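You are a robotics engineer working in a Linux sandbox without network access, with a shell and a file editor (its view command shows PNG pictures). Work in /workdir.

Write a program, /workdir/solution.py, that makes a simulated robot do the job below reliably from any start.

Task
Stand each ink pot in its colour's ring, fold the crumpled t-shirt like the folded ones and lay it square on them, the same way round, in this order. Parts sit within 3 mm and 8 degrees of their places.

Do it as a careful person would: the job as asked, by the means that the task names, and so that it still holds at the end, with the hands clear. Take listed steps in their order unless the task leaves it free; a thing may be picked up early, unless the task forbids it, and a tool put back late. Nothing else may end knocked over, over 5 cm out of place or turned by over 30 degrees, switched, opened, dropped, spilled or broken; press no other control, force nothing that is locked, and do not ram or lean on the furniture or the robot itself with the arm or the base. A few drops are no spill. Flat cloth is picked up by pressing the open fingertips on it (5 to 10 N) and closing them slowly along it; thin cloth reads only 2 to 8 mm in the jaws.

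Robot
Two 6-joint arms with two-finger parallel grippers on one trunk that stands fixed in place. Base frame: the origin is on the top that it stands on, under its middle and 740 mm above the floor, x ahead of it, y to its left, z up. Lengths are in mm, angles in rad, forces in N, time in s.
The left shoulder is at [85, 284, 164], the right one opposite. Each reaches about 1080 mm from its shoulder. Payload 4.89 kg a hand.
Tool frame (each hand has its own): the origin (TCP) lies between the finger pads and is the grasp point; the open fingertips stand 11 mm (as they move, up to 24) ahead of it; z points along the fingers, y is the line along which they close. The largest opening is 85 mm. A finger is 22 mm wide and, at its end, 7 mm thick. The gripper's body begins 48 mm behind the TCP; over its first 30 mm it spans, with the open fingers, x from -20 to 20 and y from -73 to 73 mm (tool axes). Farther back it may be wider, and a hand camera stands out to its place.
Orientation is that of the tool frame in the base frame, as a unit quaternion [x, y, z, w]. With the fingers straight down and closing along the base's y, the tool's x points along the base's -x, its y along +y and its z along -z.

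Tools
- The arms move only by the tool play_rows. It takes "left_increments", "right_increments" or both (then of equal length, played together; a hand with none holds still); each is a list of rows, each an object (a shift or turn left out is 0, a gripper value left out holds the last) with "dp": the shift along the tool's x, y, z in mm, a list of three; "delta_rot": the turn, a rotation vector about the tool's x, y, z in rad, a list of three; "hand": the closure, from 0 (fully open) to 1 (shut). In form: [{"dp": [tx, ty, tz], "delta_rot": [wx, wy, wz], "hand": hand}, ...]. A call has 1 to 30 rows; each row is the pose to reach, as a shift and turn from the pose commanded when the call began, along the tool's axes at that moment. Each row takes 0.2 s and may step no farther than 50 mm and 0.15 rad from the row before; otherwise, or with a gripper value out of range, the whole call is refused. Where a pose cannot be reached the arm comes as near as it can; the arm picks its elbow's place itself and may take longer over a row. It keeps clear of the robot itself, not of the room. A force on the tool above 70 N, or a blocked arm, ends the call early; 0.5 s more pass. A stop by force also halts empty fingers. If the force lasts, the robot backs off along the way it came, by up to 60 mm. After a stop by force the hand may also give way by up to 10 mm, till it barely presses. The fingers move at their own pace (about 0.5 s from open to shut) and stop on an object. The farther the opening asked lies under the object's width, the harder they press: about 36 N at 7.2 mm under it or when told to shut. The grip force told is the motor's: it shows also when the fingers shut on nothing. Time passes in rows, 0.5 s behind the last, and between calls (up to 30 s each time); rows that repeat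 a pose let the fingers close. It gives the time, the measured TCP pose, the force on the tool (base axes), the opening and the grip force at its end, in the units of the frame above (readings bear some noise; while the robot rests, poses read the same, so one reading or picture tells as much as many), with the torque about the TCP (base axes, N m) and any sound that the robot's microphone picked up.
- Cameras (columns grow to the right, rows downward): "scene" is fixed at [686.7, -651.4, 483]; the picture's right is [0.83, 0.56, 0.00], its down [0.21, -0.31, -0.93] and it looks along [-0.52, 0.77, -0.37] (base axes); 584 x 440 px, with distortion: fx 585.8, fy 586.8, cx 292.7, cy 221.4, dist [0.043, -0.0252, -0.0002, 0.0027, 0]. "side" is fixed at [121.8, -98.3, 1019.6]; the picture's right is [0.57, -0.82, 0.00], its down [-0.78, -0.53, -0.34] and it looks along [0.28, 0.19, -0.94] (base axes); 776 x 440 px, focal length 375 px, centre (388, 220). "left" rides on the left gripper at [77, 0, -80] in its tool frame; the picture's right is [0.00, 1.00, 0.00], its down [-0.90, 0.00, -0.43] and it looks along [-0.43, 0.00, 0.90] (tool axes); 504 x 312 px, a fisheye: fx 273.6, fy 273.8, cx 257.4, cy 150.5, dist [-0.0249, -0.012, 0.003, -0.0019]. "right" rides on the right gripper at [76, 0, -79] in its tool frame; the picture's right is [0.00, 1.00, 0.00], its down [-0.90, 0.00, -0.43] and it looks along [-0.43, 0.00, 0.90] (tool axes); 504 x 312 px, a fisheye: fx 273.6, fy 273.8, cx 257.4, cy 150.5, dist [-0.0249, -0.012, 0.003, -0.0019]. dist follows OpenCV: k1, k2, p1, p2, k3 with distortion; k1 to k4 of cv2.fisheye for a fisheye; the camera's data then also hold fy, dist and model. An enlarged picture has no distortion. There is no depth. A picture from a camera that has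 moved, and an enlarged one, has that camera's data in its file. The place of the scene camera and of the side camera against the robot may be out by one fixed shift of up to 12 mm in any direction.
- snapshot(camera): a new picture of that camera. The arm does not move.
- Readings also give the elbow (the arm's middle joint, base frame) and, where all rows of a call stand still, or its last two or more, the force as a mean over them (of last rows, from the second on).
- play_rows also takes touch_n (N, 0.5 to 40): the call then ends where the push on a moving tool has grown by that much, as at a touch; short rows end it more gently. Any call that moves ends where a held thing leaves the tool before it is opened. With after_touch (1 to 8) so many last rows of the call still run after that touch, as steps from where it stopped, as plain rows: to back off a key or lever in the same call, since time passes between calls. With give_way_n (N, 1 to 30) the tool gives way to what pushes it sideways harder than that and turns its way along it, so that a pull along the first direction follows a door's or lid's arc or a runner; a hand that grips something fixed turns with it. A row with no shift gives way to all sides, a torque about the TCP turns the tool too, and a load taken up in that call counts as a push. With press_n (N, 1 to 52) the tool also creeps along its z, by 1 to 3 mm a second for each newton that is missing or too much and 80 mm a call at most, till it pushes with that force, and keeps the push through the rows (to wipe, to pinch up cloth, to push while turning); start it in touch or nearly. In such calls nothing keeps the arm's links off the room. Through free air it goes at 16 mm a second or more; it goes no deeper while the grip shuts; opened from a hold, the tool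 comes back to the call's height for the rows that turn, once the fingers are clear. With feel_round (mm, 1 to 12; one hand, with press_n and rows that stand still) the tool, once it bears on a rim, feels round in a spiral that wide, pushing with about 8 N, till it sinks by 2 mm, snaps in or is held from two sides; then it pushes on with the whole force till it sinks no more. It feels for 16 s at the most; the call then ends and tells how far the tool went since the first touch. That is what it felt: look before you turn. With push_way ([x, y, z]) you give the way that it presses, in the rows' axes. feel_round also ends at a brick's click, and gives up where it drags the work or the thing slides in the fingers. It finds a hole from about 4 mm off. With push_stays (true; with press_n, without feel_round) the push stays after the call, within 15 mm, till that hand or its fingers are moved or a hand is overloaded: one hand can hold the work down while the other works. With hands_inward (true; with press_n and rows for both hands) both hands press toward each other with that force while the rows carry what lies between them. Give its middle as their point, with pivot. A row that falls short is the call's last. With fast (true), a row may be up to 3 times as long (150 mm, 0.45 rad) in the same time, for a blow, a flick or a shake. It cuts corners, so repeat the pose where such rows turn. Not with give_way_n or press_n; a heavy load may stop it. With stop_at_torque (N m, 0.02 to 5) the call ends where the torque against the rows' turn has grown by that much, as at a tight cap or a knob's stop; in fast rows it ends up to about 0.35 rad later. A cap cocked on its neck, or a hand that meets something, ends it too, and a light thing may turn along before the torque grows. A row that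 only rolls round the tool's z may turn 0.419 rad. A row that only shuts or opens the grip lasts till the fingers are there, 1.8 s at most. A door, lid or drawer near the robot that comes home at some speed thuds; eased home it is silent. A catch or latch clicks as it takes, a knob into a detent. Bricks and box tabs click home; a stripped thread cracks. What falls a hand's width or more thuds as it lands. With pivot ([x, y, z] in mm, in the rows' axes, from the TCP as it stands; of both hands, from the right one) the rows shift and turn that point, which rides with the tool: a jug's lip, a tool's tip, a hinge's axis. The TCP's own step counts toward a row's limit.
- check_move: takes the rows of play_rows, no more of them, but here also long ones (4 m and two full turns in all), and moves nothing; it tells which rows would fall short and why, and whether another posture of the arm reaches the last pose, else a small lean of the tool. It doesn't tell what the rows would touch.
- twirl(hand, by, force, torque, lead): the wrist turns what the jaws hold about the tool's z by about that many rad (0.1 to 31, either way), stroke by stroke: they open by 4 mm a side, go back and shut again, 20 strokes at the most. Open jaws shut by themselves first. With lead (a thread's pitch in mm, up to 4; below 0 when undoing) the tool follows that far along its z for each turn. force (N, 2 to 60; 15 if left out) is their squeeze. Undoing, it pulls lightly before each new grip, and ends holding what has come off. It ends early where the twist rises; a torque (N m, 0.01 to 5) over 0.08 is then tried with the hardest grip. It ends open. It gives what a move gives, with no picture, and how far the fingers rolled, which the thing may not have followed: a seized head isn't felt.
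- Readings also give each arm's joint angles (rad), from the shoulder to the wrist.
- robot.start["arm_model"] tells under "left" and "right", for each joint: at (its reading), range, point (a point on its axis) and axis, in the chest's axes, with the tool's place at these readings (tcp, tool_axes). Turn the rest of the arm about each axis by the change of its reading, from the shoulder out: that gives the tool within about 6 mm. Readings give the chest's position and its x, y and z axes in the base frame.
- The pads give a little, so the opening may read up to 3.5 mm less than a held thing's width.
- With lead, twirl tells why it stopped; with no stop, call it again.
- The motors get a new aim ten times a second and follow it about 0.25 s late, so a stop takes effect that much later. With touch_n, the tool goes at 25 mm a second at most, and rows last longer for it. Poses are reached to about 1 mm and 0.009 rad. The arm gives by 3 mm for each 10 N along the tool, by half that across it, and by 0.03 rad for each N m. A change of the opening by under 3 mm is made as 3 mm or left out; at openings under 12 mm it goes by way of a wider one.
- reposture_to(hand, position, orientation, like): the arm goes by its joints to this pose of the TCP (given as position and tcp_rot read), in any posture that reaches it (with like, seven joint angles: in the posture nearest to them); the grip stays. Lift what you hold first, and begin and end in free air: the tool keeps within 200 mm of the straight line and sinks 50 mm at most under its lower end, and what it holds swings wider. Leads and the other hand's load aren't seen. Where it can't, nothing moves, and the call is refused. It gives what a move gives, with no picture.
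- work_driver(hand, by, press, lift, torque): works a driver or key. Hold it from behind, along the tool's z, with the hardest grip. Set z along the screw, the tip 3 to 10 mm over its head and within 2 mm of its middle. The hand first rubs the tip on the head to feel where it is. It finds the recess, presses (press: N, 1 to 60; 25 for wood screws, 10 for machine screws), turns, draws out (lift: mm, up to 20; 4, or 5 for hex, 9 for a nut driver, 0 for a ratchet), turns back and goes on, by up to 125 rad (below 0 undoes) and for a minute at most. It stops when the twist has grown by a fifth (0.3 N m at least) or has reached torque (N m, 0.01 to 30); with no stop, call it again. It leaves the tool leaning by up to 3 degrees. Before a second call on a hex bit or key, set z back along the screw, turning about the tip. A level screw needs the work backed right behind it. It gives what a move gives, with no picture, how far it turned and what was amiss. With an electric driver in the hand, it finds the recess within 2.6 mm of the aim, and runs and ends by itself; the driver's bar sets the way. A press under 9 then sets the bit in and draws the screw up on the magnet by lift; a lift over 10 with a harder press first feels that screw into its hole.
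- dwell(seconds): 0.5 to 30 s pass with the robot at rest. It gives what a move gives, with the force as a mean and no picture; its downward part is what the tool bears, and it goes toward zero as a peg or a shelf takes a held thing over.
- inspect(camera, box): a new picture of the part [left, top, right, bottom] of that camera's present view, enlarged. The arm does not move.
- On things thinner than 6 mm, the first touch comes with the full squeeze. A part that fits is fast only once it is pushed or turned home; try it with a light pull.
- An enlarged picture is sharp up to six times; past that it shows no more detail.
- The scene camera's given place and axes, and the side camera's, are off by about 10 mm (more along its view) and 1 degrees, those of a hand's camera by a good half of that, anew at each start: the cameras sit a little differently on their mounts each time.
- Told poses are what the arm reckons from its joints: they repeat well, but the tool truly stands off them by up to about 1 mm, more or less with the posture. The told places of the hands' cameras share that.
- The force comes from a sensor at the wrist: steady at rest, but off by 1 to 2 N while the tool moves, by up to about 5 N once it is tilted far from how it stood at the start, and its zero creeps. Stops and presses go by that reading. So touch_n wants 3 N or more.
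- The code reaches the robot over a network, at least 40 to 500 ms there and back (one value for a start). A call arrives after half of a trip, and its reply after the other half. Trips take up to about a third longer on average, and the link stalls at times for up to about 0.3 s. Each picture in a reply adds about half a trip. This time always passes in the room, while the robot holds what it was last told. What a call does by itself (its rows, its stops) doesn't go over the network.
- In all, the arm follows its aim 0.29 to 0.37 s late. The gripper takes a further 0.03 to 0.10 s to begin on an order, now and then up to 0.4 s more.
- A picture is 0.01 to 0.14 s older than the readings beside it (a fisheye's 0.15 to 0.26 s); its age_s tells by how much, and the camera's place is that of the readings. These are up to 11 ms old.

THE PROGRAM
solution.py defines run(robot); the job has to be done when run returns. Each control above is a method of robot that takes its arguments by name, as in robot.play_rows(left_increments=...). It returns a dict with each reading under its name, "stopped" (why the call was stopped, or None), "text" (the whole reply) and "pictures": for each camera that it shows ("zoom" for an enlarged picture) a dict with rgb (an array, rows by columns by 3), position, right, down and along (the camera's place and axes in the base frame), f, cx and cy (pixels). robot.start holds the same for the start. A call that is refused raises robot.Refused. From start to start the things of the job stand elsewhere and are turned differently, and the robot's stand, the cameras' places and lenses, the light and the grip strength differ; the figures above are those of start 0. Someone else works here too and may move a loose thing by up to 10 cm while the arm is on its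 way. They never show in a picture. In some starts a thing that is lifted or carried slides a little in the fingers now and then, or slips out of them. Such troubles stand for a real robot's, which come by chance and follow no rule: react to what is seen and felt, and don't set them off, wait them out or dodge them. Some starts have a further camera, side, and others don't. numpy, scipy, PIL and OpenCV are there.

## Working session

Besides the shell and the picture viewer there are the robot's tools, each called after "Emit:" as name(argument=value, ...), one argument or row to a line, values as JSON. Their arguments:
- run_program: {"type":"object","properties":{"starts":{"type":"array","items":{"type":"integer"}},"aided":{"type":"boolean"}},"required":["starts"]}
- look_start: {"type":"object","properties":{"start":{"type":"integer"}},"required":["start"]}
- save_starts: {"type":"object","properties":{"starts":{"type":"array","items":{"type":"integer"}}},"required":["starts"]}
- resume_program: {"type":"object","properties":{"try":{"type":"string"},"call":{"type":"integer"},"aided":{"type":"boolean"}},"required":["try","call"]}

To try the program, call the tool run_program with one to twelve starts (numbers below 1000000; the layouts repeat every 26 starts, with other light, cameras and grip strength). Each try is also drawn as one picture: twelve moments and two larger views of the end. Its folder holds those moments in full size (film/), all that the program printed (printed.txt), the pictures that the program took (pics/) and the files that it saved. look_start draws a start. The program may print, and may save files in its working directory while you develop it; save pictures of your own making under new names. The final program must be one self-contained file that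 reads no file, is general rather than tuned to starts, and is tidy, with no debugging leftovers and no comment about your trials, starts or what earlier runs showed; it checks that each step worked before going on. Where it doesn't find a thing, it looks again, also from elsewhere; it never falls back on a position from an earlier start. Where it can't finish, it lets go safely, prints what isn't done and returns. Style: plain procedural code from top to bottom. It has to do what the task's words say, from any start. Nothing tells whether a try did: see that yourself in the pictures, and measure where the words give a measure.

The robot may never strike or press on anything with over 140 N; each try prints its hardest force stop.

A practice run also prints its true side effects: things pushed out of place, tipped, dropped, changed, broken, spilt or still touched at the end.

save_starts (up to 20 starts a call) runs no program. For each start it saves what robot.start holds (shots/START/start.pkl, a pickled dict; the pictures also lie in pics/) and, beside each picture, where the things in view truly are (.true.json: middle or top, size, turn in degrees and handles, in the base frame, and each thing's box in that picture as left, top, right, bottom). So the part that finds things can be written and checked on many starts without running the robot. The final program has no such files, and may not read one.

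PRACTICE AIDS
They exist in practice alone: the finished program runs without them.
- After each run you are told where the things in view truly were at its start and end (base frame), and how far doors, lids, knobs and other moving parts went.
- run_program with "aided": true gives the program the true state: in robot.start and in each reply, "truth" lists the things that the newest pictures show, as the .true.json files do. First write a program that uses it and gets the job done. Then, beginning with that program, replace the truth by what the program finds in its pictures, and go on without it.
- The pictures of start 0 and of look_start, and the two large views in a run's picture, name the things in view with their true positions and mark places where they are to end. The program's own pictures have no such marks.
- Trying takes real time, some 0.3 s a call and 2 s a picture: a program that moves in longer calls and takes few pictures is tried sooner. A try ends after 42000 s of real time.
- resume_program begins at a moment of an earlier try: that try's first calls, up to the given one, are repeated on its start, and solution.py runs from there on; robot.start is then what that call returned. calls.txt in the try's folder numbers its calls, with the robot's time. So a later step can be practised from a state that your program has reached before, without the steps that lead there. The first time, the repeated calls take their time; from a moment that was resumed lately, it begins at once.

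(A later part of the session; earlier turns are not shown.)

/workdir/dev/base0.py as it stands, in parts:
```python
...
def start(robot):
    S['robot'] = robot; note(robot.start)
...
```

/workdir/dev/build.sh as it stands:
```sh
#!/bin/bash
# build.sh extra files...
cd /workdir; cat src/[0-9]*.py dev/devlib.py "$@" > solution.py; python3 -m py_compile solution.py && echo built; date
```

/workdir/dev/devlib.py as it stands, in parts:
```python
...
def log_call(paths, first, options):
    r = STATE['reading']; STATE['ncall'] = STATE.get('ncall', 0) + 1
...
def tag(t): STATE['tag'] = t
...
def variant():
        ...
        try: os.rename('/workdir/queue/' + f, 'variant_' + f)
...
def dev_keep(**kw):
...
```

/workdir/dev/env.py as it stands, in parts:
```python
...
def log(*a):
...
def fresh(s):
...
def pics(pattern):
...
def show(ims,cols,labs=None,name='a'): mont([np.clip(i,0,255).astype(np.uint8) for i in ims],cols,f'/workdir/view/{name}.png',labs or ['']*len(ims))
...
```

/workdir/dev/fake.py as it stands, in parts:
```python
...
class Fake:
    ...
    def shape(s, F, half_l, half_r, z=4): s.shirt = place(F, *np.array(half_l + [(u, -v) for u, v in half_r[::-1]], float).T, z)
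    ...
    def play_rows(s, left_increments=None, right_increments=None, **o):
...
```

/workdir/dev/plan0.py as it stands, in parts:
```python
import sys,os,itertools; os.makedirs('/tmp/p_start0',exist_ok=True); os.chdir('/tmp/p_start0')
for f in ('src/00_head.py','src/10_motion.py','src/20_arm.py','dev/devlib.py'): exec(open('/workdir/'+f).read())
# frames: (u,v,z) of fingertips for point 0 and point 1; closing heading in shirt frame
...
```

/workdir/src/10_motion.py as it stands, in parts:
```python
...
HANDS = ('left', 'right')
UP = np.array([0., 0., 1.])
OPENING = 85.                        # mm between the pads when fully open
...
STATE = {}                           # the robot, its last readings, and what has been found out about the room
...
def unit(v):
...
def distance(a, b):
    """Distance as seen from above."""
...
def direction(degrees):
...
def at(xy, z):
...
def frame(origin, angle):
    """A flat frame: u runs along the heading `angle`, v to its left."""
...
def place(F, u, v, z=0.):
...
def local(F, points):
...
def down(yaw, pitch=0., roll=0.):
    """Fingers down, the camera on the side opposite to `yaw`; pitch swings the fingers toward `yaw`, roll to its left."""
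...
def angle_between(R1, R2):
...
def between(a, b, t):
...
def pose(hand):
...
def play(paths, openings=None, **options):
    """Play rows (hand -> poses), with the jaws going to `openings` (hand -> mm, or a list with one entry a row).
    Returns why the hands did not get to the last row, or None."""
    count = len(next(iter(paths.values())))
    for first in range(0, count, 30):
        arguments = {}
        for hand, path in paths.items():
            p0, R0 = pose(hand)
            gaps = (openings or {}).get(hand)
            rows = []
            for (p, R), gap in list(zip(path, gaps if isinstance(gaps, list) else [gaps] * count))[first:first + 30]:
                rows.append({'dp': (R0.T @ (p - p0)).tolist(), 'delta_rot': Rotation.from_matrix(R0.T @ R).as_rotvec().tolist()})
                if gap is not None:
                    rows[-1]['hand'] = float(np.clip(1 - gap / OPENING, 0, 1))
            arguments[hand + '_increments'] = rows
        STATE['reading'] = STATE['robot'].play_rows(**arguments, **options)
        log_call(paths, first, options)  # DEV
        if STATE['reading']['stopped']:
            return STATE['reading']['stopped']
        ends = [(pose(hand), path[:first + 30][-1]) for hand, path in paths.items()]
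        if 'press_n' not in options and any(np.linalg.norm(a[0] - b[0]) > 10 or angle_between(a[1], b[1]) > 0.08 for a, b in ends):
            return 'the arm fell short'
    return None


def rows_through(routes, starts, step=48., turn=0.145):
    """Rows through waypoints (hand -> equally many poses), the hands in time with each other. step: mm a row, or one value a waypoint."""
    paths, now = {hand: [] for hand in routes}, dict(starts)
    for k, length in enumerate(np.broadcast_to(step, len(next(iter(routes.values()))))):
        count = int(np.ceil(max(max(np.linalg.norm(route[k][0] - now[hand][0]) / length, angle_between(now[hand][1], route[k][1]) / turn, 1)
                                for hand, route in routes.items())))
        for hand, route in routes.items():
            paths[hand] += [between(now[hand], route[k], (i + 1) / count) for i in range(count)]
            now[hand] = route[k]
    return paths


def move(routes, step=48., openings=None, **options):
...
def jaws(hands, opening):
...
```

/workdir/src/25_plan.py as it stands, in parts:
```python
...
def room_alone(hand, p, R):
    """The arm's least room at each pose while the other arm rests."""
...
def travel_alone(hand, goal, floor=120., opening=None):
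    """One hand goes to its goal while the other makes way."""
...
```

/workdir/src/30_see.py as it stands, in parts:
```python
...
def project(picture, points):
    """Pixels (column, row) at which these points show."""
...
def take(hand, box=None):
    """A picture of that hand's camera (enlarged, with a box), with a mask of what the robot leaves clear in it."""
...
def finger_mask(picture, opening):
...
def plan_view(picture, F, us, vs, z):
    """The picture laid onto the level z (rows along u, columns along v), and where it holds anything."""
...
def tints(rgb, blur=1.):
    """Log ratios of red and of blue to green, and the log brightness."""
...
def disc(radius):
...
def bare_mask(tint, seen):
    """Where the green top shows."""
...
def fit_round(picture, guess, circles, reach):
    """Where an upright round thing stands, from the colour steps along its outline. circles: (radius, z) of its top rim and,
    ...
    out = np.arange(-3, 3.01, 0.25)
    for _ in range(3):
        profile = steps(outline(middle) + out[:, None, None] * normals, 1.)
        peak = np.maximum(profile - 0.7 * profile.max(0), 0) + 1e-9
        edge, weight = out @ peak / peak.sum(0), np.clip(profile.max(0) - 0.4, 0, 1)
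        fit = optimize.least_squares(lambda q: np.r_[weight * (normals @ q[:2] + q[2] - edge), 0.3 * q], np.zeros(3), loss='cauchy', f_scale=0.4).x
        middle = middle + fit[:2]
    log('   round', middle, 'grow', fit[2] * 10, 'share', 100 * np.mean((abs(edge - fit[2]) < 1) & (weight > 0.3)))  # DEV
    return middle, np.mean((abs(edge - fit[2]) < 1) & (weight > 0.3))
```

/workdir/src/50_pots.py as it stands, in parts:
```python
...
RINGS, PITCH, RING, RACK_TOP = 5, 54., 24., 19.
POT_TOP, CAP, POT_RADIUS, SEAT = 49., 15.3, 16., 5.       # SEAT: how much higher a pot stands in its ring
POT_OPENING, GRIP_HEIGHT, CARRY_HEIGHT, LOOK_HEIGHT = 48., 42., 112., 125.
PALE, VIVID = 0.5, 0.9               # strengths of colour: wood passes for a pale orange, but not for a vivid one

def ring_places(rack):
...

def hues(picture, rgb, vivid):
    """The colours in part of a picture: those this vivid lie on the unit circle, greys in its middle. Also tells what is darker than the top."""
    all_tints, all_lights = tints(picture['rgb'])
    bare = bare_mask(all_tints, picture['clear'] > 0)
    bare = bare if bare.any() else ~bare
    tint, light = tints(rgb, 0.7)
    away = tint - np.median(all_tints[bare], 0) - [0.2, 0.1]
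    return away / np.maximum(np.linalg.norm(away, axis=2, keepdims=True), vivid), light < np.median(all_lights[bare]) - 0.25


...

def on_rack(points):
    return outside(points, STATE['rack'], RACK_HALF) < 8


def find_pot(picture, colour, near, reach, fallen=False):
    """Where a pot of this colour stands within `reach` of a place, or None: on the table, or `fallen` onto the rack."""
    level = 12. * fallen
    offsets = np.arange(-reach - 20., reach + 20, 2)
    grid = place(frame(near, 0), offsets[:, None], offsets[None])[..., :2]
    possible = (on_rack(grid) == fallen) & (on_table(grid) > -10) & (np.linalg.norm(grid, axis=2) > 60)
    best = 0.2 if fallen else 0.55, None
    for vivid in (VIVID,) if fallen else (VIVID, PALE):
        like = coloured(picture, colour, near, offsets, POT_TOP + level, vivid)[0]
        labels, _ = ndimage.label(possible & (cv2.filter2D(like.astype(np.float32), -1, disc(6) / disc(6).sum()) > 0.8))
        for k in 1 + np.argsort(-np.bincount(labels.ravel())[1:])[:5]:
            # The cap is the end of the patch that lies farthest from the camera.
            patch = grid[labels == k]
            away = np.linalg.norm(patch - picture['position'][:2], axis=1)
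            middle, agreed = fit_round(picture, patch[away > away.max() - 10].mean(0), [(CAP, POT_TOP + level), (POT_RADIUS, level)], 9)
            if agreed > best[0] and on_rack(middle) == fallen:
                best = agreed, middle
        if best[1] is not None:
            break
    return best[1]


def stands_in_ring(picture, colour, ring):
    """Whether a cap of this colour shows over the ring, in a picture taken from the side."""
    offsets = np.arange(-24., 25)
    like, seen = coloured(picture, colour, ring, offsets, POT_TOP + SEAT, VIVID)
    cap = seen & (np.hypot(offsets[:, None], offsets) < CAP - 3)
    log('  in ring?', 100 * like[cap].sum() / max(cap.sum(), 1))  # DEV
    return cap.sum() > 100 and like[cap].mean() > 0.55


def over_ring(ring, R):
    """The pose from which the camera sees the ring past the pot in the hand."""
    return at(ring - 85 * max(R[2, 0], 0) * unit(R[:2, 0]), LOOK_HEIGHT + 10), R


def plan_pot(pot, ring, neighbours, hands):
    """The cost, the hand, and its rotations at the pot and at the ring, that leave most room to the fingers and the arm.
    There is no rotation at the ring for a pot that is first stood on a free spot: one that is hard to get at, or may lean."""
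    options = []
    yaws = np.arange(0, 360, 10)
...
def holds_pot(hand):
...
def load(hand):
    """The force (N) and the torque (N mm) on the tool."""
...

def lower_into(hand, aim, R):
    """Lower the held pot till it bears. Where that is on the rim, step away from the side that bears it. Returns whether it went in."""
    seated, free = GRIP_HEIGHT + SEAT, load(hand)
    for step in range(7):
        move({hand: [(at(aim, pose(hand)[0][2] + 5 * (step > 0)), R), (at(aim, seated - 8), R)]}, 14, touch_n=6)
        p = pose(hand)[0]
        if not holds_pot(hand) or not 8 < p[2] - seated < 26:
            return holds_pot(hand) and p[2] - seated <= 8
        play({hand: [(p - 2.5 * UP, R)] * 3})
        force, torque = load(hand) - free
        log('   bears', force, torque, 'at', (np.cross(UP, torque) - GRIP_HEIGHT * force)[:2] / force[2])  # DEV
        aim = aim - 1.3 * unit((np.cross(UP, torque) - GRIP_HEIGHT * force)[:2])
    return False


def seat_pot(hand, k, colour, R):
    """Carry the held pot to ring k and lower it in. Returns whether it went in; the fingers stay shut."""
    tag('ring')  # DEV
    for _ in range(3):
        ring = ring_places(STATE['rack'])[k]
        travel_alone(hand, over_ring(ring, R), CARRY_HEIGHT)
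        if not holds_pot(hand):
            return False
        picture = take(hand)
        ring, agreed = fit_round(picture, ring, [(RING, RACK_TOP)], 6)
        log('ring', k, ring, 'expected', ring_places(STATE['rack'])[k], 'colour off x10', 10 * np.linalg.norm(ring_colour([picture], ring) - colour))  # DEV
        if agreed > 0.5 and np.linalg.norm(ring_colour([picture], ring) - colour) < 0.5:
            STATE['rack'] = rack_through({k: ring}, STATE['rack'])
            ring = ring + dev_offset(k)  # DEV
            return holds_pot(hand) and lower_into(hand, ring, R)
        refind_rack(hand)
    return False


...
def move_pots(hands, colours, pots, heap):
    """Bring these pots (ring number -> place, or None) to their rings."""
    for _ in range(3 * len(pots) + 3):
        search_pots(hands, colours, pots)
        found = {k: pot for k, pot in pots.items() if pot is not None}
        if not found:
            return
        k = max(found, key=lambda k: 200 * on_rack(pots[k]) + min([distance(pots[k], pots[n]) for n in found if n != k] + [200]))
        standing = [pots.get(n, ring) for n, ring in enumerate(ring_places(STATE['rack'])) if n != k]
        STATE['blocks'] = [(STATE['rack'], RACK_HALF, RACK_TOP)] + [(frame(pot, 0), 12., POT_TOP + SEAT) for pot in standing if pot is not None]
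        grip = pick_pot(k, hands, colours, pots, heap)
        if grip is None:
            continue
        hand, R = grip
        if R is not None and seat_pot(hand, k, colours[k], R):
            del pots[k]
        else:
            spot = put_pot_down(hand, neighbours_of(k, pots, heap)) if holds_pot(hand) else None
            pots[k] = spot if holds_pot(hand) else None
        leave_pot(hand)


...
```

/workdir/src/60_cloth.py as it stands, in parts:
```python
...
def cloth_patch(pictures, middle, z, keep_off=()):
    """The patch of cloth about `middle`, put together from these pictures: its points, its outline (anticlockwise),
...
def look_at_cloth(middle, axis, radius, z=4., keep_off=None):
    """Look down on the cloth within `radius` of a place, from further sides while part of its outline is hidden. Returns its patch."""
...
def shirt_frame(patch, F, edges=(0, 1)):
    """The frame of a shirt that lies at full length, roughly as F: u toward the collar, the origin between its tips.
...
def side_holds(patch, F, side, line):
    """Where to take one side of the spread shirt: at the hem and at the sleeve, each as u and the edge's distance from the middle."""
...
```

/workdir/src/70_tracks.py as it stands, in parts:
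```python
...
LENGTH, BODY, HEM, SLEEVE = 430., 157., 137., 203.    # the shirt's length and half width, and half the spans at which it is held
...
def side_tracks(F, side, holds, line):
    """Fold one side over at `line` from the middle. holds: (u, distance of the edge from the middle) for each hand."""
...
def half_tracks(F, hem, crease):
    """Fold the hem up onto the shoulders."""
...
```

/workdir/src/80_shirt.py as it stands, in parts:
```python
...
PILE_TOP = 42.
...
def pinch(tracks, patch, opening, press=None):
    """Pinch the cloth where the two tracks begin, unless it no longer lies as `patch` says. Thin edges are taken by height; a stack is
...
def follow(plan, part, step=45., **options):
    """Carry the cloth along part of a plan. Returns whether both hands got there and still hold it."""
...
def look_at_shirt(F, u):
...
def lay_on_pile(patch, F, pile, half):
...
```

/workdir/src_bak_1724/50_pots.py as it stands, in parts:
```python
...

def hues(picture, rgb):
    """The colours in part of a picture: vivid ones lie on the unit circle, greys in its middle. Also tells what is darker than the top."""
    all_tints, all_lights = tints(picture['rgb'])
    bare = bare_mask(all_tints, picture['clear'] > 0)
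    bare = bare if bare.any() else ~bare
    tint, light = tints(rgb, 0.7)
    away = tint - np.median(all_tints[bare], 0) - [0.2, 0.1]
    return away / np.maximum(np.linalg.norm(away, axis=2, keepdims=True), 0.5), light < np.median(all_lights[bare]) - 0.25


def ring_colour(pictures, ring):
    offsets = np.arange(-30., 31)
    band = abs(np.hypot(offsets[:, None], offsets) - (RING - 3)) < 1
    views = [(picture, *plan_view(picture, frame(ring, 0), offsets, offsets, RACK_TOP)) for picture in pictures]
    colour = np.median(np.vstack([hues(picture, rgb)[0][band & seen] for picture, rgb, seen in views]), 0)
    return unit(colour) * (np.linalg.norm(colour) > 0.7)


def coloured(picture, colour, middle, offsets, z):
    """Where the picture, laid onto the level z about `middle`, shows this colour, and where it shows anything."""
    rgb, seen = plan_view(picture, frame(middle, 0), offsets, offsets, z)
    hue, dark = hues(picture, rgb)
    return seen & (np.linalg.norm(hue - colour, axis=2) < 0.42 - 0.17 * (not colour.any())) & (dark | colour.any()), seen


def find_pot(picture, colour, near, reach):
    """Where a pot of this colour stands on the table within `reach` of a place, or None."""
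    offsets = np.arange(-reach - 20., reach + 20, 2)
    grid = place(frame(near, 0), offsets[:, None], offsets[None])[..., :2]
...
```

```bash
cd /workdir && export OMP_NUM_THREADS=1; python3 - <<'EOF'
import re
p='src/50_pots.py'; s=open(p).read()
old=s[s.index("def hues(picture"):s.index("def on_rack(points)")]
new='''def hues(picture, rgb):
    """The colours in part of a picture, as steps away from grey. Also tells what is darker than the top."""
    all_tints, all_lights = tints(picture['rgb'])
    bare = bare_mask(all_tints, picture['clear'] > 0)
    bare = bare if bare.any() else ~bare
    tint, light = tints(rgb, 0.7)
    return tint - np.median(all_tints[bare], 0) - [0.2, 0.1], light < np.median(all_lights[bare]) - 0.25


def ring_colour(pictures, ring):
    """The ring's hue as a unit vector, or zeros for black. Glare pales a colour, but leaves it bright."""
    offsets = np.arange(-30., 31)
    band = abs(np.hypot(offsets[:, None], offsets) - (RING - 3)) < 1
    views = [(picture, *plan_view(picture, frame(ring, 0), offsets, offsets, RACK_TOP)) for picture in pictures]
    samples = np.vstack([np.c_[hues(picture, rgb)[0][band & seen], rgb[band & seen].max(1)] for picture, rgb, seen in views] + [np.zeros(3)])
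    colour = samples[:, :2].mean(0)
    return unit(colour) * (np.linalg.norm(colour) > 0.5 or np.median(samples[:, 2]) > 180)


def coloured(picture, colour, middle, offsets, z, vivid):
    """Where the picture, laid onto the level z about `middle`, shows this colour, and where it shows anything."""
    rgb, seen = plan_view(picture, frame(middle, 0), offsets, offsets, z)
    hue, dark = hues(picture, rgb)
    strength = np.linalg.norm(hue, axis=2)
    return seen & ((hue @ colour > 0.91 * strength) & (strength > vivid) if colour.any() else dark & (strength < 0.16)), seen


'''
s=s.replace(old,new)
s=s.replace("PALE, VIVID = 0.5, 0.9  ","PALE, VIVID = 0.3, 0.55 ")
old=s[s.index("    best = 0.2 if fallen else 0.55, None"):s.index("def over_ring(")]
new='''    best = 0.2 if fallen else 0.55, None
    for vivid in (VIVID, PALE) if colour.any() and not fallen else (VIVID,):
        like = coloured(picture, colour, near, offsets, POT_TOP + level, vivid)[0]
        labels, _ = ndimage.label(possible & (cv2.filter2D(like.astype(np.float32), -1, disc(6) / disc(6).sum()) > 0.8))
        for k in 1 + np.argsort(-np.bincount(labels.ravel())[1:])[:5]:
            # The cap is the end of the patch that lies farthest from the camera, or lies just beyond it where glare has bleached it.
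            patch = grid[labels == k]
            away = np.linalg.norm(patch - picture['position'][:2], axis=1)
            end = patch[away > away.max() - 10].mean(0)
            for beyond in (0, 24):
                guess = end + beyond * unit(end - picture['position'][:2])
                middle, agreed = fit_round(picture, guess, [(CAP, POT_TOP + level), (POT_RADIUS, level)], 9)
                if agreed - beyond / 240 > best[0] and on_rack(middle) == fallen:
                    best = agreed, middle
                if best[0] > 0.9:
                    return best[1]
        if best[0] > 0.75:
            break
    return best[1]


def stands_in_ring(picture, colour, ring):
    """Whether a cap of this colour shows over the ring, in a picture taken from the side."""
    offsets = np.arange(-24., 25)
    shows = []
    for vivid in (VIVID, PALE):
        like, seen = coloured(picture, colour, ring, offsets, POT_TOP + SEAT, vivid)
        cap = seen & (np.hypot(offsets[:, None], offsets) < CAP - 3)
        shows.append(cap.sum() > 100 and like[cap].mean() > 0.55)
        log('  in ring?', 100 * like[cap].sum() / max(cap.sum(), 1))  # DEV
    return shows[0] or shows[1] and fit_round(picture, ring, [(CAP, POT_TOP + SEAT)], 3)[1] > 0.7


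'''
s=s.replace(old,new)
s=s.replace("np.linalg.norm(ring_colour([picture], ring) - colour) < 0.5:","np.linalg.norm(ring_colour([picture], ring) - colour) < 0.7:")
open(p,'w').write(s)
EOF
cat > dev/t_pots.py <<'EOF'
import os; os.environ['QUIET']='1'
exec(open('/workdir/dev/env.py').read())
NAMES=dict(black=np.zeros(2),teal=direction(179.),green=direction(-125.),orange=direction(-62.),red=direction(-10.))
from collections import Counter
C=Counter(); errs=[]
for run in sorted(sum([glob.glob('/workdir/runs/'+a+'_start*') for a in sys.argv[1:]],[])):
    s=int(run.split('start')[-1]); T=fresh(s); U,V=direction(T[2]),direction(T[2]+90)
    STATE['edges']=[(U,U@place(T,570,0)[:2])]+STATE['walls'][1:]
    STATE['rack']=frame(place(T,377,-175),T[2]); n=0
    for p,r,truth,f in pics(os.path.basename(run)+'/my/*.pkl'):
        kind=f[:-4].split('_')[-1]
        if 'clear' not in p or kind not in ('pot','search','rackl','rackr','survey','check'): continue
        n+=1
        if n>45: break
        pots={k:np.array(truth[k+' ink pot']['centre']) for k in NAMES if k+' ink pot' in truth}
        if kind=='check':
            for i,k in enumerate(NAMES):
                ring=ring_places(STATE['rack'])[i]
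                if k not in pots: continue
                inn=distance(pots[k],ring)<12
                got=stands_in_ring(p,NAMES[k],pots[k][:2] if inn else ring); C['check',inn,bool(got)]+=1
                if inn!=got: print('CHECK',f[14:],k,inn,got)
            continue
        if kind=='pot':
            p['clear']=finger_mask(p,r[p['hand']+'_width']); k=min(pots,key=lambda k:distance(pots[k],p['tool'][0])); todo=[k]; near,reach=p['tool'][0][:2],130
        else: todo=list(pots); near,reach=STATE['rack'][:2],400
        for k in todo:
            if on_rack(pots[k]): continue
            got=find_pot(p,NAMES[k],near,reach)
            px=project(p,at(pots[k],49)).astype(int); vis=all(0<=px[i]<p['rgb'].shape[1-i] for i in (0,1)) and p['clear'][px[1],px[0]]>0
            res='none' if got is None else 'ok' if distance(got,pots[k])<(3 if kind=='pot' else 8 if kind=='search' else 25) else 'WRONG'
            C[kind[:4],bool(vis),res]+=1
            if kind=='pot' and res=='ok': errs.append(distance(got,pots[k]))
            if res=='WRONG' or res=='none' and kind=='pot': print(f[14:],k,res,got,pots[k][:2],vis)
print(sorted(C.items(),key=str)); print(np.percentile(errs,[50,90,100])*10)
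EOF
time python3 dev/t_pots.py 030 032 2>&1 | tail -40
```

```text
030_start0/my/011_pot.pkl red WRONG [439.8 -78. ] [436. -82.] True
CHECK 030_start17/my/027_check.pkl red False True
030_start23/my/001_survey.pkl red WRONG [  85.5 -211.9] [  96. -189.] True
030_start6/my/001_survey.pkl black WRONG [186.3   6.1] [182. -21.] True
030_start6/my/001_survey.pkl teal WRONG [186.9 -47.5] [183. -76.] True
030_start6/my/001_survey.pkl green WRONG [483.9 -37.8] [493. -64.] True
030_start6/my/003_survey.pkl orange WRONG [423.5  78.6] [433.  43.] True
030_start6/my/003_survey.pkl red WRONG [510.8  50. ] [523.  13.] True
030_start6/my/009_rackl.pkl black WRONG [205.9 -44.4] [182. -21.] False
030_start6/my/009_rackl.pkl teal WRONG [205.8 -92.9] [183. -76.] True
032_start29/my/006_rackl.pkl orange WRONG [ 216.6 -271.3] [215. -76.] False
032_start31/my/010_pot.pkl red none None [289.  -1.] False
032_start34/my/017_pot.pkl black none None [223. -19.] True
032_start35/my/013_pot.pkl orange WRONG [180.9 113.2] [162. 128.] True
032_start35/my/022_pot.pkl orange WRONG [181.3 112.9] [162. 128.] True
032_start35/my/025_pot.pkl orange WRONG [180.5 113.8] [162. 128.] True
032_start35/my/040_pot.pkl orange WRONG [181.1 113.1] [162. 128.] True
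032_start35/my/043_pot.pkl orange WRONG [181.9 112.6] [162. 128.] True
[(('check', False, False), 5), (('check', False, True), 1), (('check', True, True), 64), (('pot', False, 'none'), 1), (('pot', True, 'WRONG'), 6), (('pot', True, 'none'), 1), (('pot', True, 'ok'), 132), (('rack', False, 'WRONG'), 2), (('rack', False, 'none'), 115), (('rack', False, 'ok'), 1), (('rack', True, 'WRONG'), 1), (('rack', True, 'none'), 6), (('rack', True, 'ok'), 105), (('sear', False, 'none'), 14), (('sear', True, 'none'), 3), (('sear', True, 'ok'), 35), (('surv', False, 'none'), 22), (('surv', True, 'WRONG'), 6), (('surv', True, 'none'), 10), (('surv', True, 'ok'), 77)]
[ 8.  17.1 23.3]
real	0m42.869s
user	0m37.855s
sys	0m5.273s
```

```bash
cd /workdir && export OMP_NUM_THREADS=1; cat > /tmp/t1.py <<'EOF'
exec(open('/workdir/dev/env.py').read())
NAMES=dict(black=np.zeros(2),teal=direction(179.),green=direction(-125.),orange=direction(-62.),red=direction(-10.))
ims=[]
for pat,k in (('032_start35/my/013_pot.pkl','orange'),('030_start0/my/011_pot.pkl','red'),('032_start34/my/017_pot.pkl','black'),('032_start29/my/006_rackl.pkl','orange'),('030_start17/my/027_check.pkl','red'),('030_start6/my/009_rackl.pkl','teal')):
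    s=int(pat.split('/')[0].split('start')[-1]); T=fresh(s); U=direction(T[2])
    STATE['edges']=[(U,U@place(T,570,0)[:2])]+STATE['walls'][1:]; STATE['rack']=frame(place(T,377,-175),T[2])
    p,r,truth,f=pics(pat)[0]; print(pat, truth[k+' ink pot']['centre'])
    if 'pot' in pat: p['clear']=finger_mask(p,r[p['hand']+'_width']); find_pot(p,NAMES[k],p['tool'][0][:2],130)
    elif 'rack' in pat: find_pot(p,NAMES[k],STATE['rack'][:2],400)
    ims.append(cv2.resize(p['rgb'],None,fx=.78,fy=.78))
show(ims,3)
EOF
python3 /tmp/t1.py
```

```text
032_start35/my/013_pot.pkl [162.0, 128.0, 25.0]
   round [180.9, 113.2] grow -22.8 share 81.7
   round [162.3, 127.5] grow -4.8 share 91.7
030_start0/my/011_pot.pkl [436.0, -82.0, 25.0]
   round [439.8, -78.0] grow -11.5 share 78.3
   round [441.3, -88.4] grow 7.1 share 26.7
032_start34/my/017_pot.pkl [223.0, -19.0, 25.0]
032_start29/my/006_rackl.pkl [215.0, -76.0, 25.0]
   round [367.9, -281.5] grow 2.9 share 36.7
   round [384.1, -297.4] grow -1.9 share 20.0
   round [539.1, -517.5] grow -24.7 share 8.3
   round [548.3, -532.6] grow -18.9 share 11.7
   round [367.7, -281.3] grow 4.2 share 35.0
   round [384.2, -297.1] grow 1.0 share 23.3
   round [216.6, -271.3] grow 15.1 share 58.3
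   round [208.7, -299.1] grow 0.9 share 45.0
   round [496.9, -32.6] grow 11.0 share 28.3
   round [510.1, -33.0] grow -5.5 share 3.3
030_start17/my/027_check.pkl [484.0, -187.0, 30.0]
030_start6/my/009_rackl.pkl [183.0, -76.0, 25.0]
   round [205.8, -92.9] grow -19.6 share 76.7
   round [192.7, -86.7] grow -16.6 share 3.3
```

View /workdir/view/a.png

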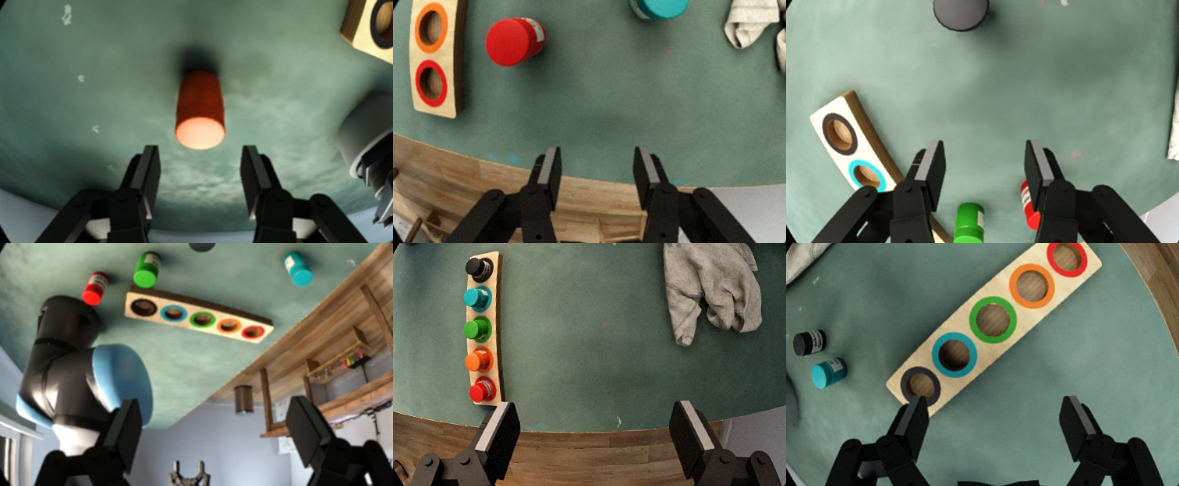

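```bash
cd /workdir && export OMP_NUM_THREADS=1; python3 - <<'EOF'
p='src/30_see.py'; s=open(p).read()
s=s.replace("    return middle, np.mean((abs(edge - fit[2]) < 1) & (weight > 0.3))","    return middle, np.mean((abs(edge - fit[2]) < 1) & (weight > 0.3)) * (1 - max(abs(fit[2]) - 1.5, 0) / 4)")
open(p,'w').write(s)
p='src/50_pots.py'; s=open(p).read()
s=s.replace("best = 0.2 if fallen else 0.55, None","best = 0.2 if fallen else 0.58, None").replace("agreed - beyond / 240 > best[0]","agreed - beyond / 480 > best[0]")
old=s[s.index("def lower_into("):s.index("def seat_pot(")]
new='''def lower_into(hand, aim, R):
    """Lower the held pot till it bears. Where that is on the rim, step away from the side that bears it. Returns whether it went in."""
    seated, free, lift = GRIP_HEIGHT + SEAT, load(hand), 0
    for _ in range(8):
        move({hand: [(at(aim, pose(hand)[0][2] + lift), R), (at(aim, seated - 8), R)]}, 14, touch_n=6)
        p = pose(hand)[0]
        if not holds_pot(hand) or not 8 < p[2] - seated < 26:
            return holds_pot(hand) and p[2] - seated <= 8
        play({hand: [(p - 4 * UP, R)] * 3})
        force, torque = load(hand) - free
        log('   bears', force, torque, 'at', (np.cross(UP, torque) - GRIP_HEIGHT * force)[:2] / max(force[2], 1))  # DEV
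        lift = 7 * (force[2] > 3)                                      # a pot that no longer bears has slid past the rim
        aim = aim - 1.3 * unit((np.cross(UP, torque) - GRIP_HEIGHT * force)[:2]) if lift else pose(hand)[0][:2]
    return False


'''
s=s.replace(old,new)
# rotate among the pots that are left
s=s.replace('''    for _ in range(3 * len(pots) + 3):
        search_pots''','''    tried = []
    for _ in range(3 * len(pots) + 3):
        search_pots''')
s=s.replace('''        k = max(found, key=lambda k: 200 * on_rack(pots[k]) + min([distance(pots[k], pots[n]) for n in found if n != k] + [200]))
''','''        k = max(found, key=lambda k: 400 * on_rack(pots[k]) - 200 * (tried.count(k) // 2)
                + min([distance(pots[k], pots[n]) for n in found if n != k] + [200]))
        tried.append(k)
''')
open(p,'w').write(s)

p='src/10_motion.py'; s=open(p).read()
old=s[s.index("    count = len(next(iter(paths.values())))\n    for first in range(0, count, 30):"):s.index("def rows_through(")]
new='''    count, scale = len(next(iter(paths.values()))), 3 if options.get('fast') else 1
    for first in range(0, count, 29):
        parts = {hand: path[first:first + 29] for hand, path in paths.items()}
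        # An arm that lags may have farther to go to the first row than a row allows.
        lags = any(np.linalg.norm(part[0][0] - pose(hand)[0]) > 49.5 * scale or angle_between(part[0][1], pose(hand)[1]) > 0.149 * scale
                   for hand, part in parts.items())
        arguments = {}
        for hand, part in parts.items():
            p0, R0 = pose(hand)
            gaps = (openings or {}).get(hand)
            rows = []
            for (p, R), gap in [(between((p0, R0), part[0], 0.5), None)] * lags + list(zip(part, gaps[first:] if isinstance(gaps, list) else [gaps] * count)):
                rows.append({'dp': (R0.T @ (p - p0)).tolist(), 'delta_rot': Rotation.from_matrix(R0.T @ R).as_rotvec().tolist()})
                if gap is not None:
                    rows[-1]['hand'] = float(np.clip(1 - gap / OPENING, 0, 1))
            arguments[hand + '_increments'] = rows
        STATE['reading'] = STATE['robot'].play_rows(**arguments, **options)
        log_call(parts, 0, options)  # DEV
        if STATE['reading']['stopped']:
            return STATE['reading']['stopped']
        ends = [(pose(hand), part[-1]) for hand, part in parts.items()]
        if 'press_n' not in options and any(np.linalg.norm(a[0] - b[0]) > 10 or angle_between(a[1], b[1]) > 0.08 for a, b in ends):
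            return 'the arm fell short'
    return None


'''
s=s.replace(old,new)
open(p,'w').write(s)
EOF
python3 dev/t_pots.py 030 032 2>&1 | tail -14; grep -n "arm_model\|robot'\].start\|robot.start" src/*.py
```

```text
CHECK 030_start17/my/027_check.pkl red False True
030_start23/my/001_survey.pkl red WRONG [  85.5 -211.9] [  96. -189.] True
030_start6/my/001_survey.pkl black WRONG [186.3   6.1] [182. -21.] True
030_start6/my/001_survey.pkl teal WRONG [186.9 -47.5] [183. -76.] True
030_start6/my/001_survey.pkl green WRONG [483.9 -37.8] [493. -64.] True
030_start6/my/003_survey.pkl orange WRONG [423.5  78.6] [433.  43.] True
030_start6/my/003_survey.pkl red WRONG [510.8  50. ] [523.  13.] True
030_start6/my/009_rackl.pkl black WRONG [205.9 -44.4] [182. -21.] False
030_start6/my/009_rackl.pkl teal WRONG [205.8 -92.9] [183. -76.] True
032_start29/my/006_rackl.pkl orange WRONG [ 216.6 -271.3] [215. -76.] False
032_start31/my/010_pot.pkl red none None [289.  -1.] False
032_start34/my/017_pot.pkl black none None [223. -19.] True
[(('check', False, False), 5), (('check', False, True), 1), (('check', True, True), 64), (('pot', False, 'none'), 1), (('pot', True, 'WRONG'), 1), (('pot', True, 'none'), 1), (('pot', True, 'ok'), 137), (('rack', False, 'WRONG'), 2), (('rack', False, 'none'), 115), (('rack', False, 'ok'), 1), (('rack', True, 'WRONG'), 1), (('rack', True, 'none'), 7), (('rack', True, 'ok'), 104), (('sear', False, 'none'), 14), (('sear', True, 'none'), 3), (('sear', True, 'ok'), 35), (('surv', False, 'none'), 22), (('surv', True, 'WRONG'), 6), (('surv', True, 'none'), 11), (('surv', True, 'ok'), 76)]
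[ 7.8 17.  23.3]
src/60_cloth.py:85:        lens = STATE['robot'].start['pictures'][hand]
src/90_run.py:16:    STATE.update({'robot': robot, 'reading': robot.start, 'walls': [(np.array([-1., 0.]), 235.)], 'blocks': [], 'edges': [],
src/90_run.py:18:    note_truth(robot.start)  # DEV
```

```bash
cd /workdir && export OMP_NUM_THREADS=1; cat > dev/resume.py <<'EOF'

class Wrapped:
    def __init__(self, robot, start): self._r, self.start = robot, start
    def __getattr__(self, n): return getattr(self._r, n)
def resume_state(robot, run, keep, call, npic):
    K, S = pickle.load(open(f'/workdir/runs/{run}/keep{keep}.pkl', 'rb'))
    s = int(run.split('start')[-1])
    STATE.update(S); STATE.update({'robot': Wrapped(robot, pickle.load(open(f'/workdir/shots/{s % 26}/start.pkl', 'rb'))), 'reading': robot.start, 'looked again': False, 'ncall': call, 'nkeep': npic})
    return K
def old_patch(run, names, middle, z=4.):
    P = [pickle.load(open(f'/workdir/runs/{run}/my/{n}.pkl', 'rb'))[0] for n in names]
    return cloth_patch(P, middle, z, [b[:2] for b in STATE['blocks']])
def side_view(target, yaw, hand='left', pitch=38, dist=250, box=(110, 50, 400, 260)):
    R = down(yaw, pitch); p = np.asarray(target, float) - dist * (R @ [-0.43, 0, 0.9]) - R @ [77., 0, -80]
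    room = room_alone(hand, p, R)[0]; log('side view room', room, p)
    if room > 10 and p[2] > 60:
        travel_alone(hand, (p, R), opening=OPENING); take(hand, list(box))
EOF
cat > dev/r33.py <<'EOF'

def has_moved(*a): return False
def fold_x(tracks, patch, opening, step, press, wide, sweep, z):
    plan = pinch(tracks, patch, opening, press)
    if plan is None: log('MISSED'); return False
    done = follow(plan, slice(1, None), step)
    jaws(HANDS, wide)
    dz = z - tracks[0][-1][2]
    move({h: [(plan[h][-1][0] + at(0.3 * sweep, dz), plan[h][-1][1]), (plan[h][-1][0] + at(sweep, dz), plan[h][-1][1]), (plan[h][-1][0] + at(sweep * 1.2, 35), plan[h][-1][1])] for h in HANDS}, 20)
    return done
def run(robot):
    K = resume_state(robot, '032_start34', 136, 159, 43); V = variant()
    pile, half, flat = K['pile'], K['half'], K['flat']
    patch = old_patch('032_start34', ['042_flat', '043_flat'], flat); F, hem = shirt_frame(patch, flat)
    for side, z in ((1, 9), (-1, 4.5)):
        tag('side')
        fold_x(side_tracks(F, side, side_holds(patch, F, side, half[1]), half[1]), patch, 34, 30, None, 40, -side * 50 * direction(F[2] + 90), z)
        patch = look_at_shirt(F, -LENGTH / 2); F, _ = shirt_frame(patch, F, (1,))
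    tag('half'); F, hem = shirt_frame(patch, F); dev_keep(F=F, hem=hem, patch=patch, pile=pile, half=half)
    fold_x(half_tracks(F, hem, -2 * half[0]), patch, 38, 40, 7, 44, 55 * direction(F[2]), 14)
    patch = look_at_cloth(place(F, -half[0], 0), F[2], 170, 12.)
    log('packet', local(F, patch['points']).min(0), local(F, patch['points']).max(0))
    lay_on_pile(patch, F, pile, half); tag('end')
    q = local(pile, look_at_cloth(pile, pile[2], 175, PILE_TOP + 8, keep_off=[])['points']); log('end', q.min(0), q.max(0), half)
    tag('endside'); side_view(at(pile, 55), 90)
EOF
dev/build.sh dev/resume.py dev/r33.py; grep -n "def \|^if __name__\|argv" dev/fake.py | head -30
cat > /tmp/t2.py <<'EOF'
exec(open('/workdir/dev/env.py').read()); exec(open('/workdir/dev/resume.py').read())
class R: start=pics('032_start34/my/043_flat.pkl')[0][1]
K=resume_state(R,'032_start34',136,159,43)
patch = old_patch('032_start34', ['042_flat', '043_flat'], K['flat']); print(patch['area'], shirt_frame(patch,K['flat']))
for yaw in (90,60,0):
  for pitch in (38,45):
    R_=down(yaw,pitch); p=at(K['pile'],55)-250*(R_@[-.43,0,.9])-R_@[77.,0,-80]; print(yaw,pitch,p,room_alone('left',p,R_))
EOF
python3 /tmp/t2.py
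```

```text
built
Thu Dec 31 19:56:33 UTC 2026
8:    def __init__(s, n, M):
16:    def pose(s, h): return np.array(s.r[h + '_position']), Rotation.from_quat(s.r[h + '_tcp_rot']).as_matrix()
17:    def shape(s, F, half_l, half_r, z=4): s.shirt = place(F, *np.array(half_l + [(u, -v) for u, v in half_r[::-1]], float).T, z)
18:    def release(s):
25:    def play_rows(s, left_increments=None, right_increments=None, **o):
48:    def draw(s, pic, w, h):
52:        def fill(P, c, hull=False):
64:    def camera(s, h):
67:    def snapshot(s, camera): return {'pictures': {camera: s.draw(s.camera(camera), 504, 312) if camera in ('left', 'right') else s.start['pictures']['scene']}}
68:    def inspect(s, camera, box):
72:if __name__ == '__main__':
73:    for n in map(int, sys.argv[1:]):
frame [371.8, 342.2, 89.7] hem -434.2 tips [[-0.3, 51.3], [0.3, -52.4]] edges [[-142.9, 125.6], [-194.2, 198.8], [-160.1, 165.4], [-160.6, 160.4], [-158.0, 154.0]]
140132.25 (array([371.8, 342.2,  89.7]), np.float64(-434.2093124126899))
90 38 [364.4 501.7 150.5] [92.]
90 45 [364.4 490.9 136. ] [82.9]
60 38 [307.7 516.9 150.5] [-26.9]
60 45 [302.3 507.6 136. ] [-68.3]
0 38 [251.1 615.  150.5] [-19.7]
0 45 [240.3 615.  136. ] [-44.6]
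```

Emit:
resume_program(
  try="032_start34",
  call=159,
  aided=true,
)

```text
start 34: the program crashed; ended at 414 s after 23 calls; force stops 0; side effects: none; picture: runs/033_start34/film.png
truly, at the start (base frame, mm): red ink pot middle [405.0, -16.0, 25.0], turned -22.0 degrees; orange ink pot middle [158.0, -113.0, 25.0], turned -178.0 degrees; green ink pot middle [417.0, -95.0, 25.0], turned 125.0 degrees; teal ink pot middle [509.0, -17.0, 25.0], turned 164.0 degrees; black ink pot middle [304.0, -36.0, 25.0], turned -127.0 degrees; crumpled cream t-shirt middle [341.0, 282.0, 21.0], its own corners (two of the hem, then the upper outer ends) [[382.0, 277.0, 2.0], [393.0, 299.0, 2.0], [324.0, 377.0, 1.0], [452.0, 202.0, 1.0]], the middle of its top edge [344.0, 233.0, 1.0], 28% lying open; ink pot rack middle [377.0, -175.0, 10.0], turned 90.0 degrees
truly, at the end (base frame, mm): red ink pot middle [487.0, -178.0, 30.0], turned -32.0 degrees; orange ink pot middle [433.0, -179.0, 30.0], turned 143.0 degrees; green ink pot middle [380.0, -178.0, 30.0], turned 116.0 degrees; teal ink pot middle [326.0, -178.0, 30.0], turned 154.0 degrees; black ink pot middle [271.0, -177.0, 30.0], turned -66.0 degrees; crumpled cream t-shirt middle [334.0, 236.0, 13.0], its own corners (two of the hem, then the upper outer ends) [[324.0, 347.0, 2.0], [284.0, 322.0, 31.0], [312.0, 222.0, 11.0], [387.0, 276.0, 14.0]], the middle of its top edge [339.0, 333.0, 2.0], 25% lying open; folded cream t-shirt middle [362.0, 615.0, 31.0], turned 91.0 degrees; folded cream t-shirt middle [352.0, 611.0, 10.0], turned 89.0 degrees
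Traceback (most recent call last):
  File "solution.py", line 1780, in run
    patch = look_at_cloth(place(F, -half[0], 0), F[2], 170, 12.)
  File "solution.py", line 1201, in look_at_cloth
    travel_alone(hand, view, opening=OPENING)
    ~~~~~~~~~~~~^^^^^^^^^^^^^^^^^^^^^^^^^^^^^
  File "solution.py", line 360, in travel_alone
    return travel({hand: goal, other_hand(hand): rest_pose(other_hand(hand))}, floor, None if opening is None else {hand: opening})
  File "solution.py", line 347, in travel
    paths = plan_travel(goals, floor + 40 * attempt, ROOM * (1 + attempt))
  File "solution.py", line 340, in plan_travel
    raise GiveUp('the arms have no room to get where they have to')
<run_path>.GiveUp: the arms have no room to get where they have to
```

```bash
cd /workdir && export OMP_NUM_THREADS=1; cut -c1-250 runs/033_start34/log.txt; ls runs/033_start34/my | grep png
```

```text
frame [371.8, 342.2, 89.7] hem -434.2 tips [[-0.3, 51.3], [0.3, -52.4]] edges [[-142.9, 125.6], [-194.2, 198.8], [-160.1, 165.4], [-160.6, 160.4], [-158.0, 154.0]]
plan 28.3 {'right': [[233, -78, 24, 0, 0], [296, -78, 38, 0, 0]], 'left': [[185, 222, 27, 0, 30], [344, 230, 40, 0, 10]]}
   travel room 31.3
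  #160 t=348.3 real=2322 rows=29  l:[476, 659, 258] e=2 F=[-0.1, -0.3, 0.9]  w=34.6 r:[520, -233, 164] e=2 F=[0.8, 0.6, -0.4]  w=33.8  
  #161 t=354.3 real=2346 rows=26  l:[186, 223, 76] e=1 F=[-0.5, 0.8, -0.6]  w=34.6 r:[233, -79, 76] e=1 F=[1.4, 0.1, -0.6]  w=33.8  
  #162 t=356.8 real=2396 rows=5  r:[234, -77, 27] e=1 F=[1.8, 0.2, 4.1]  w=2.7 l:[186, 222, 29] e=1 F=[0.5, -0.2, 5.6]  w=3.0  
  #163 t=359.2 real=2463 rows=8  r:[295, -78, 36] e=2 F=[1.0, 0.2, 0.2]  w=2.7 l:[344, 230, 38] e=1 F=[0.1, -0.9, 1.8]  w=2.7  
  #164 t=360.3 real=2493 rows=1  l:[344, 230, 38] e=1 F=[-0.3, -0.1, 0.7]  w=39.9 r:[295, -78, 36] e=0 F=[1.0, 0.1, 0.1]  w=39.9  
  #165 t=362.4 real=2531 rows=6  l:[404, 229, 75] e=1 F=[-0.1, -0.2, 0.0]  w=39.9 r:[356, -78, 73] e=0 F=[1.0, 0.8, -0.9]  w=39.9  
   travel room 72.9
  #166 t=367.5 real=2554 rows=17  l:[421, 128, 449] e=1 F=[0.5, -0.8, -0.2]  w=84.7 r:[429, -727, 261] e=2 F=[1.7, 0.4, -0.5]  w=39.9  
  pic my/044_side call 167
look left 2.9 [1113.4, 96.4]
 TRUTH {'centre': [385, 126, 6], 'top_z': 33.0, 'own_corners': [[517, -83, 6], [307, -99, 12], [340, 210, 14], [526, 222, 1]], 'lies_open': 0.7, 'neck': [363, 323, 2]}
   travel room 60.4
  #168 t=372.0 real=2568 rows=12  l:[371, 78, 449] e=1 F=[0.5, 0.0, -0.2]  w=84.7 r:[426, -729, 260] e=1 F=[1.3, 0.1, -0.1]  w=39.9  
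  pic my/045_side call 169
look left 3.1 [1118.8, 100.0]
 TRUTH {'centre': [385, 126, 6], 'top_z': 33.0, 'own_corners': [[517, -83, 6], [307, -99, 12], [340, 210, 14], [526, 222, 1]], 'lies_open': 0.7, 'neck': [363, 323, 2]}
frame [364.1, 337.6, 86.3] hem -440.5 tips [[-3.9, 50.8], [4.1, -51.8]] edges [[-174.3, 87.6], [-199.0, 86.8], [-174.0, 81.9], [-178.9, 78.4], [-181.7, 79.9]]
plan 0.0 {'right': [[505, -85, 24, 0, 0], [382, -77, 38, 0, 0]], 'left': [[548, 250, 24, 0, 0], [384, 261, 38, 0, 0]]}
   travel room 64.9
  #170 t=376.6 real=2581 rows=16  l:[549, 250, 75] e=1 F=[0.5, 0.2, 0.9]  w=33.8 r:[505, -85, 73] e=2 F=[1.2, 0.4, -0.6]  w=33.8  
  #171 t=379.1 real=2624 rows=5  r:[506, -85, 26] e=1 F=[1.1, 0.5, 2.2]  w=2.7 l:[549, 250, 28] e=2 F=[-0.9, -0.1, 7.0]  w=3.0  
  #172 t=381.5 real=2731 rows=8  r:[382, -77, 38] e=1 F=[1.4, 0.7, 0.6]  w=2.7 l:[383, 262, 37] e=1 F=[0.3, -0.6, 1.9]  w=3.0  
  #173 t=382.9 real=2781 rows=1  l:[383, 261, 37] e=0 F=[0.0, 0.0, -0.2]  w=40.3 r:[382, -77, 37] e=0 F=[1.4, 0.5, -0.1]  w=39.9  
  #174 t=384.9 real=2829 rows=6  l:[324, 265, 73] e=0 F=[0.2, -0.1, 0.5]  w=40.3 r:[323, -73, 73] e=1 F=[1.4, 0.5, -0.9]  w=39.9  
   travel room 22.5
  #175 t=390.3 real=2850 rows=18  l:[398, 120, 449] e=2 F=[-0.3, -0.6, 0.2]  w=85.1 r:[432, -729, 257] e=5 F=[1.1, 0.9, -0.5]  w=39.9  
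  pic my/046_side call 176
look left 2.8 [743.3, 100.0]
 TRUTH {'centre': [342, 128, 8], 'top_z': 33.0, 'own_corners': [[342, -79, 19], [301, -102, 12], [316, 207, 14], [385, 260, 23]], 'lies_open': 0.5, 'neck': [337, 324, 2]}
frame [336.5, 337.9, 88.2] hem -439.5 tips [[-5.3, 53.2], [5.4, -46.4]] edges [[-82.9, 88.3], [-87.8, 83.4], [-96.9, 75.8], [-102.9, 71.2], [-99.8, 71.3]]
frame [337.6, 338.0, 91.2] hem -439.1 tips [[-2.7, 51.3], [2.8, -48.7]] edges [[-81.5, 86.6], [-84.7, 86.4], [-88.7, 83.8], [-89.6, 84.5], [-81.8, 89.4]]
KEPT at call 176
plan 43.8 {'left': [[276, -74, 29, 10, 0], [276, 291, 46, -9, 28]], 'right': [[421, -70, 29, -19, 0], [412, 306, 50, -19, 0]]}
   travel room 31.7
  #177 t=398.4 real=2881 rows=29  l:[278, -74, 79] e=2 F=[0.3, -0.2, 0.2]  w=38.4 r:[422, -71, 78] e=2 F=[1.4, -0.8, -1.1]  w=36.9  
  #178 t=399.6 real=2895 rows=2  l:[276, -73, 40] e=1 F=[0.5, 0.2, 0.6]  w=38.4 r:[421, -71, 41] e=1 F=[1.8, 0.4, -1.0]  w=36.9  
  #179 t=406.2 real=3084 rows=5 {'press_n': 7.0} l:[278, -74, 28] e=11 F=[-0.8, 1.7, 6.5] [-0.07, 0.07, -0.03] w=2.3 r:[415, -70, 28] e=14 F=[1.3, -0.6, 5.6] [0.14, 0.25, 0.01] w=2.3  
  #180 t=410.5 real=3200 rows=17  l:[276, 292, 42] e=4 F=[-0.2, -0.4, -0.1]  w=2.3 r:[413, 305, 47] e=3 F=[1.1, -0.6, -1.0]  w=2.3  
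  #181 t=412.4 real=3256 rows=1  l:[276, 292, 43] e=1 F=[-0.3, 0.9, 1.3]  w=43.7 r:[413, 305, 47] e=0 F=[1.3, -0.4, -1.0]  w=43.7  
  #182 t=414.4 real=3311 rows=6  l:[274, 357, 80] e=1 F=[-0.8, 0.2, -1.4]  w=43.7 r:[410, 373, 85] e=1 F=[0.7, 0.0, -1.1]  w=43.7  
   travel room -15.6
      why right 31 {'joint': [-15, 0, [419.0, 365.0, 121.0]]}
044_side.png
045_side.png
046_side.png
```

```bash
cd /workdir && export OMP_NUM_THREADS=1; grep -h -A2 "press_n" runs/032_start34/log.txt runs/032_start29/log.txt runs/030_start23/log.txt | grep press | cut -c1-230; cat > /tmp/t3.py <<'EOF'
exec(open('/workdir/dev/env.py').read())
ims=[]
for pat,F in (('032_start34/my/046_side.pkl',(370,120,90)),('033_start34/my/044_side.pkl',(370,120,90)),('032_start34/my/048_side.pkl',(370,120,90)),('033_start34/my/046_side.pkl',(340,120,90))):
    if '032' in pat and '046' in pat: pat=pat.replace('046','045')
    p=pics(pat)[0][0]; rgb,seen=plan_view(p,np.array(F,float),np.arange(250,-250,-.7),np.arange(105,-105,-.7),6.); ims.append(rgb)
show(ims,4,['032 s1','033 s1','032 s2','033 s2'])
EOF
python3 /tmp/t3.py; ls runs/033_start34/film
```

```text
  #184 t=408.8 real=2840 rows=5 {'press_n': 7.0} l:[304, -72, 29] e=13 F=[-1.6, 1.0, 6.6] [0.04, 0.04, -0.01] w=0.0 r:[442, -74, 28] e=12 F=[1.4, 0.6, 7.2] [0.09, 0.2, 0.04] w=2.3  
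  #187 t=414.6 real=3031 rows=5 {'press_n': 8.5} l:[304, -72, 29] e=13 F=[-0.9, -0.6, 8.2] [-0.05, 0.05, -0.01] w=4.2  
  #197 t=447.4 real=3564 rows=5 {'press_n': 7.0} l:[301, 152, 35] e=10 F=[0.0, -0.1, 6.7] [0.03, 0.02, 0.03] w=8.0 r:[437, 140, 31] e=14 F=[3.2, -1.3, 6.3] [0.12, 0.18, 0.02] w=8.0  
  #120 t=285.1 real=2453 rows=5 {'press_n': 7.0} r:[390, 230, 27] e=19 F=[1.3, -0.4, 10.0] [0.0, -0.11, 0.04] w=2.5 l:[260, 233, 29] e=14 F=[-0.8, -1.4, 7.1] [-0.1, 0.03, 0.02] w=3.2  
  #130 t=310.7 real=2794 rows=5 {'press_n': 7.0} l:[384, 22, 33] e=13 F=[1.0, 0.8, 6.1] [-0.05, -0.08, 0.0] w=7.6 r:[246, 25, 36] e=7 F=[-0.5, 0.1, 6.2] [0.04, -0.07, 0.01] w=8.4  
  #54 t=130.4 real=562 rows=3 {'press_n': 10, 'feel_round': 7, 'push_way': [0.0, 0.0, 1.0]} r:[437, -277, 47] e=14 F=[-1.8, 6.5, 7.3] w=31.6  
  #66 t=170.7 real=772 rows=3 {'press_n': 10, 'feel_round': 7, 'push_way': [0.3, 0.0, 1.0]} l:[274, -279, 47] e=14 F=[7.3, -0.7, 7.3] w=31.9  
  #144 t=360.8 real=2797 rows=5 {'press_n': 7.0} r:[318, -149, 29] e=9 F=[-1.0, -0.3, 7.0] w=3.7 l:[441, -138, 30] e=13 F=[0.5, -0.8, 6.0] w=2.5  
  #155 t=397.5 real=3246 rows=5 {'press_n': 7.0} l:[300, 66, 33] e=8 F=[1.8, -0.2, 5.4] w=5.6 r:[425, 70, 34] e=12 F=[-0.4, 0.3, 7.0] w=7.8  
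00_0s.png
01_22s.png
02_48s.png
03_68s.png
04_91s.png
05_111s.png
06_141s.png
07_167s.png
08_216s.png
09_285s.png
10_359s.png
11_414s.png
```

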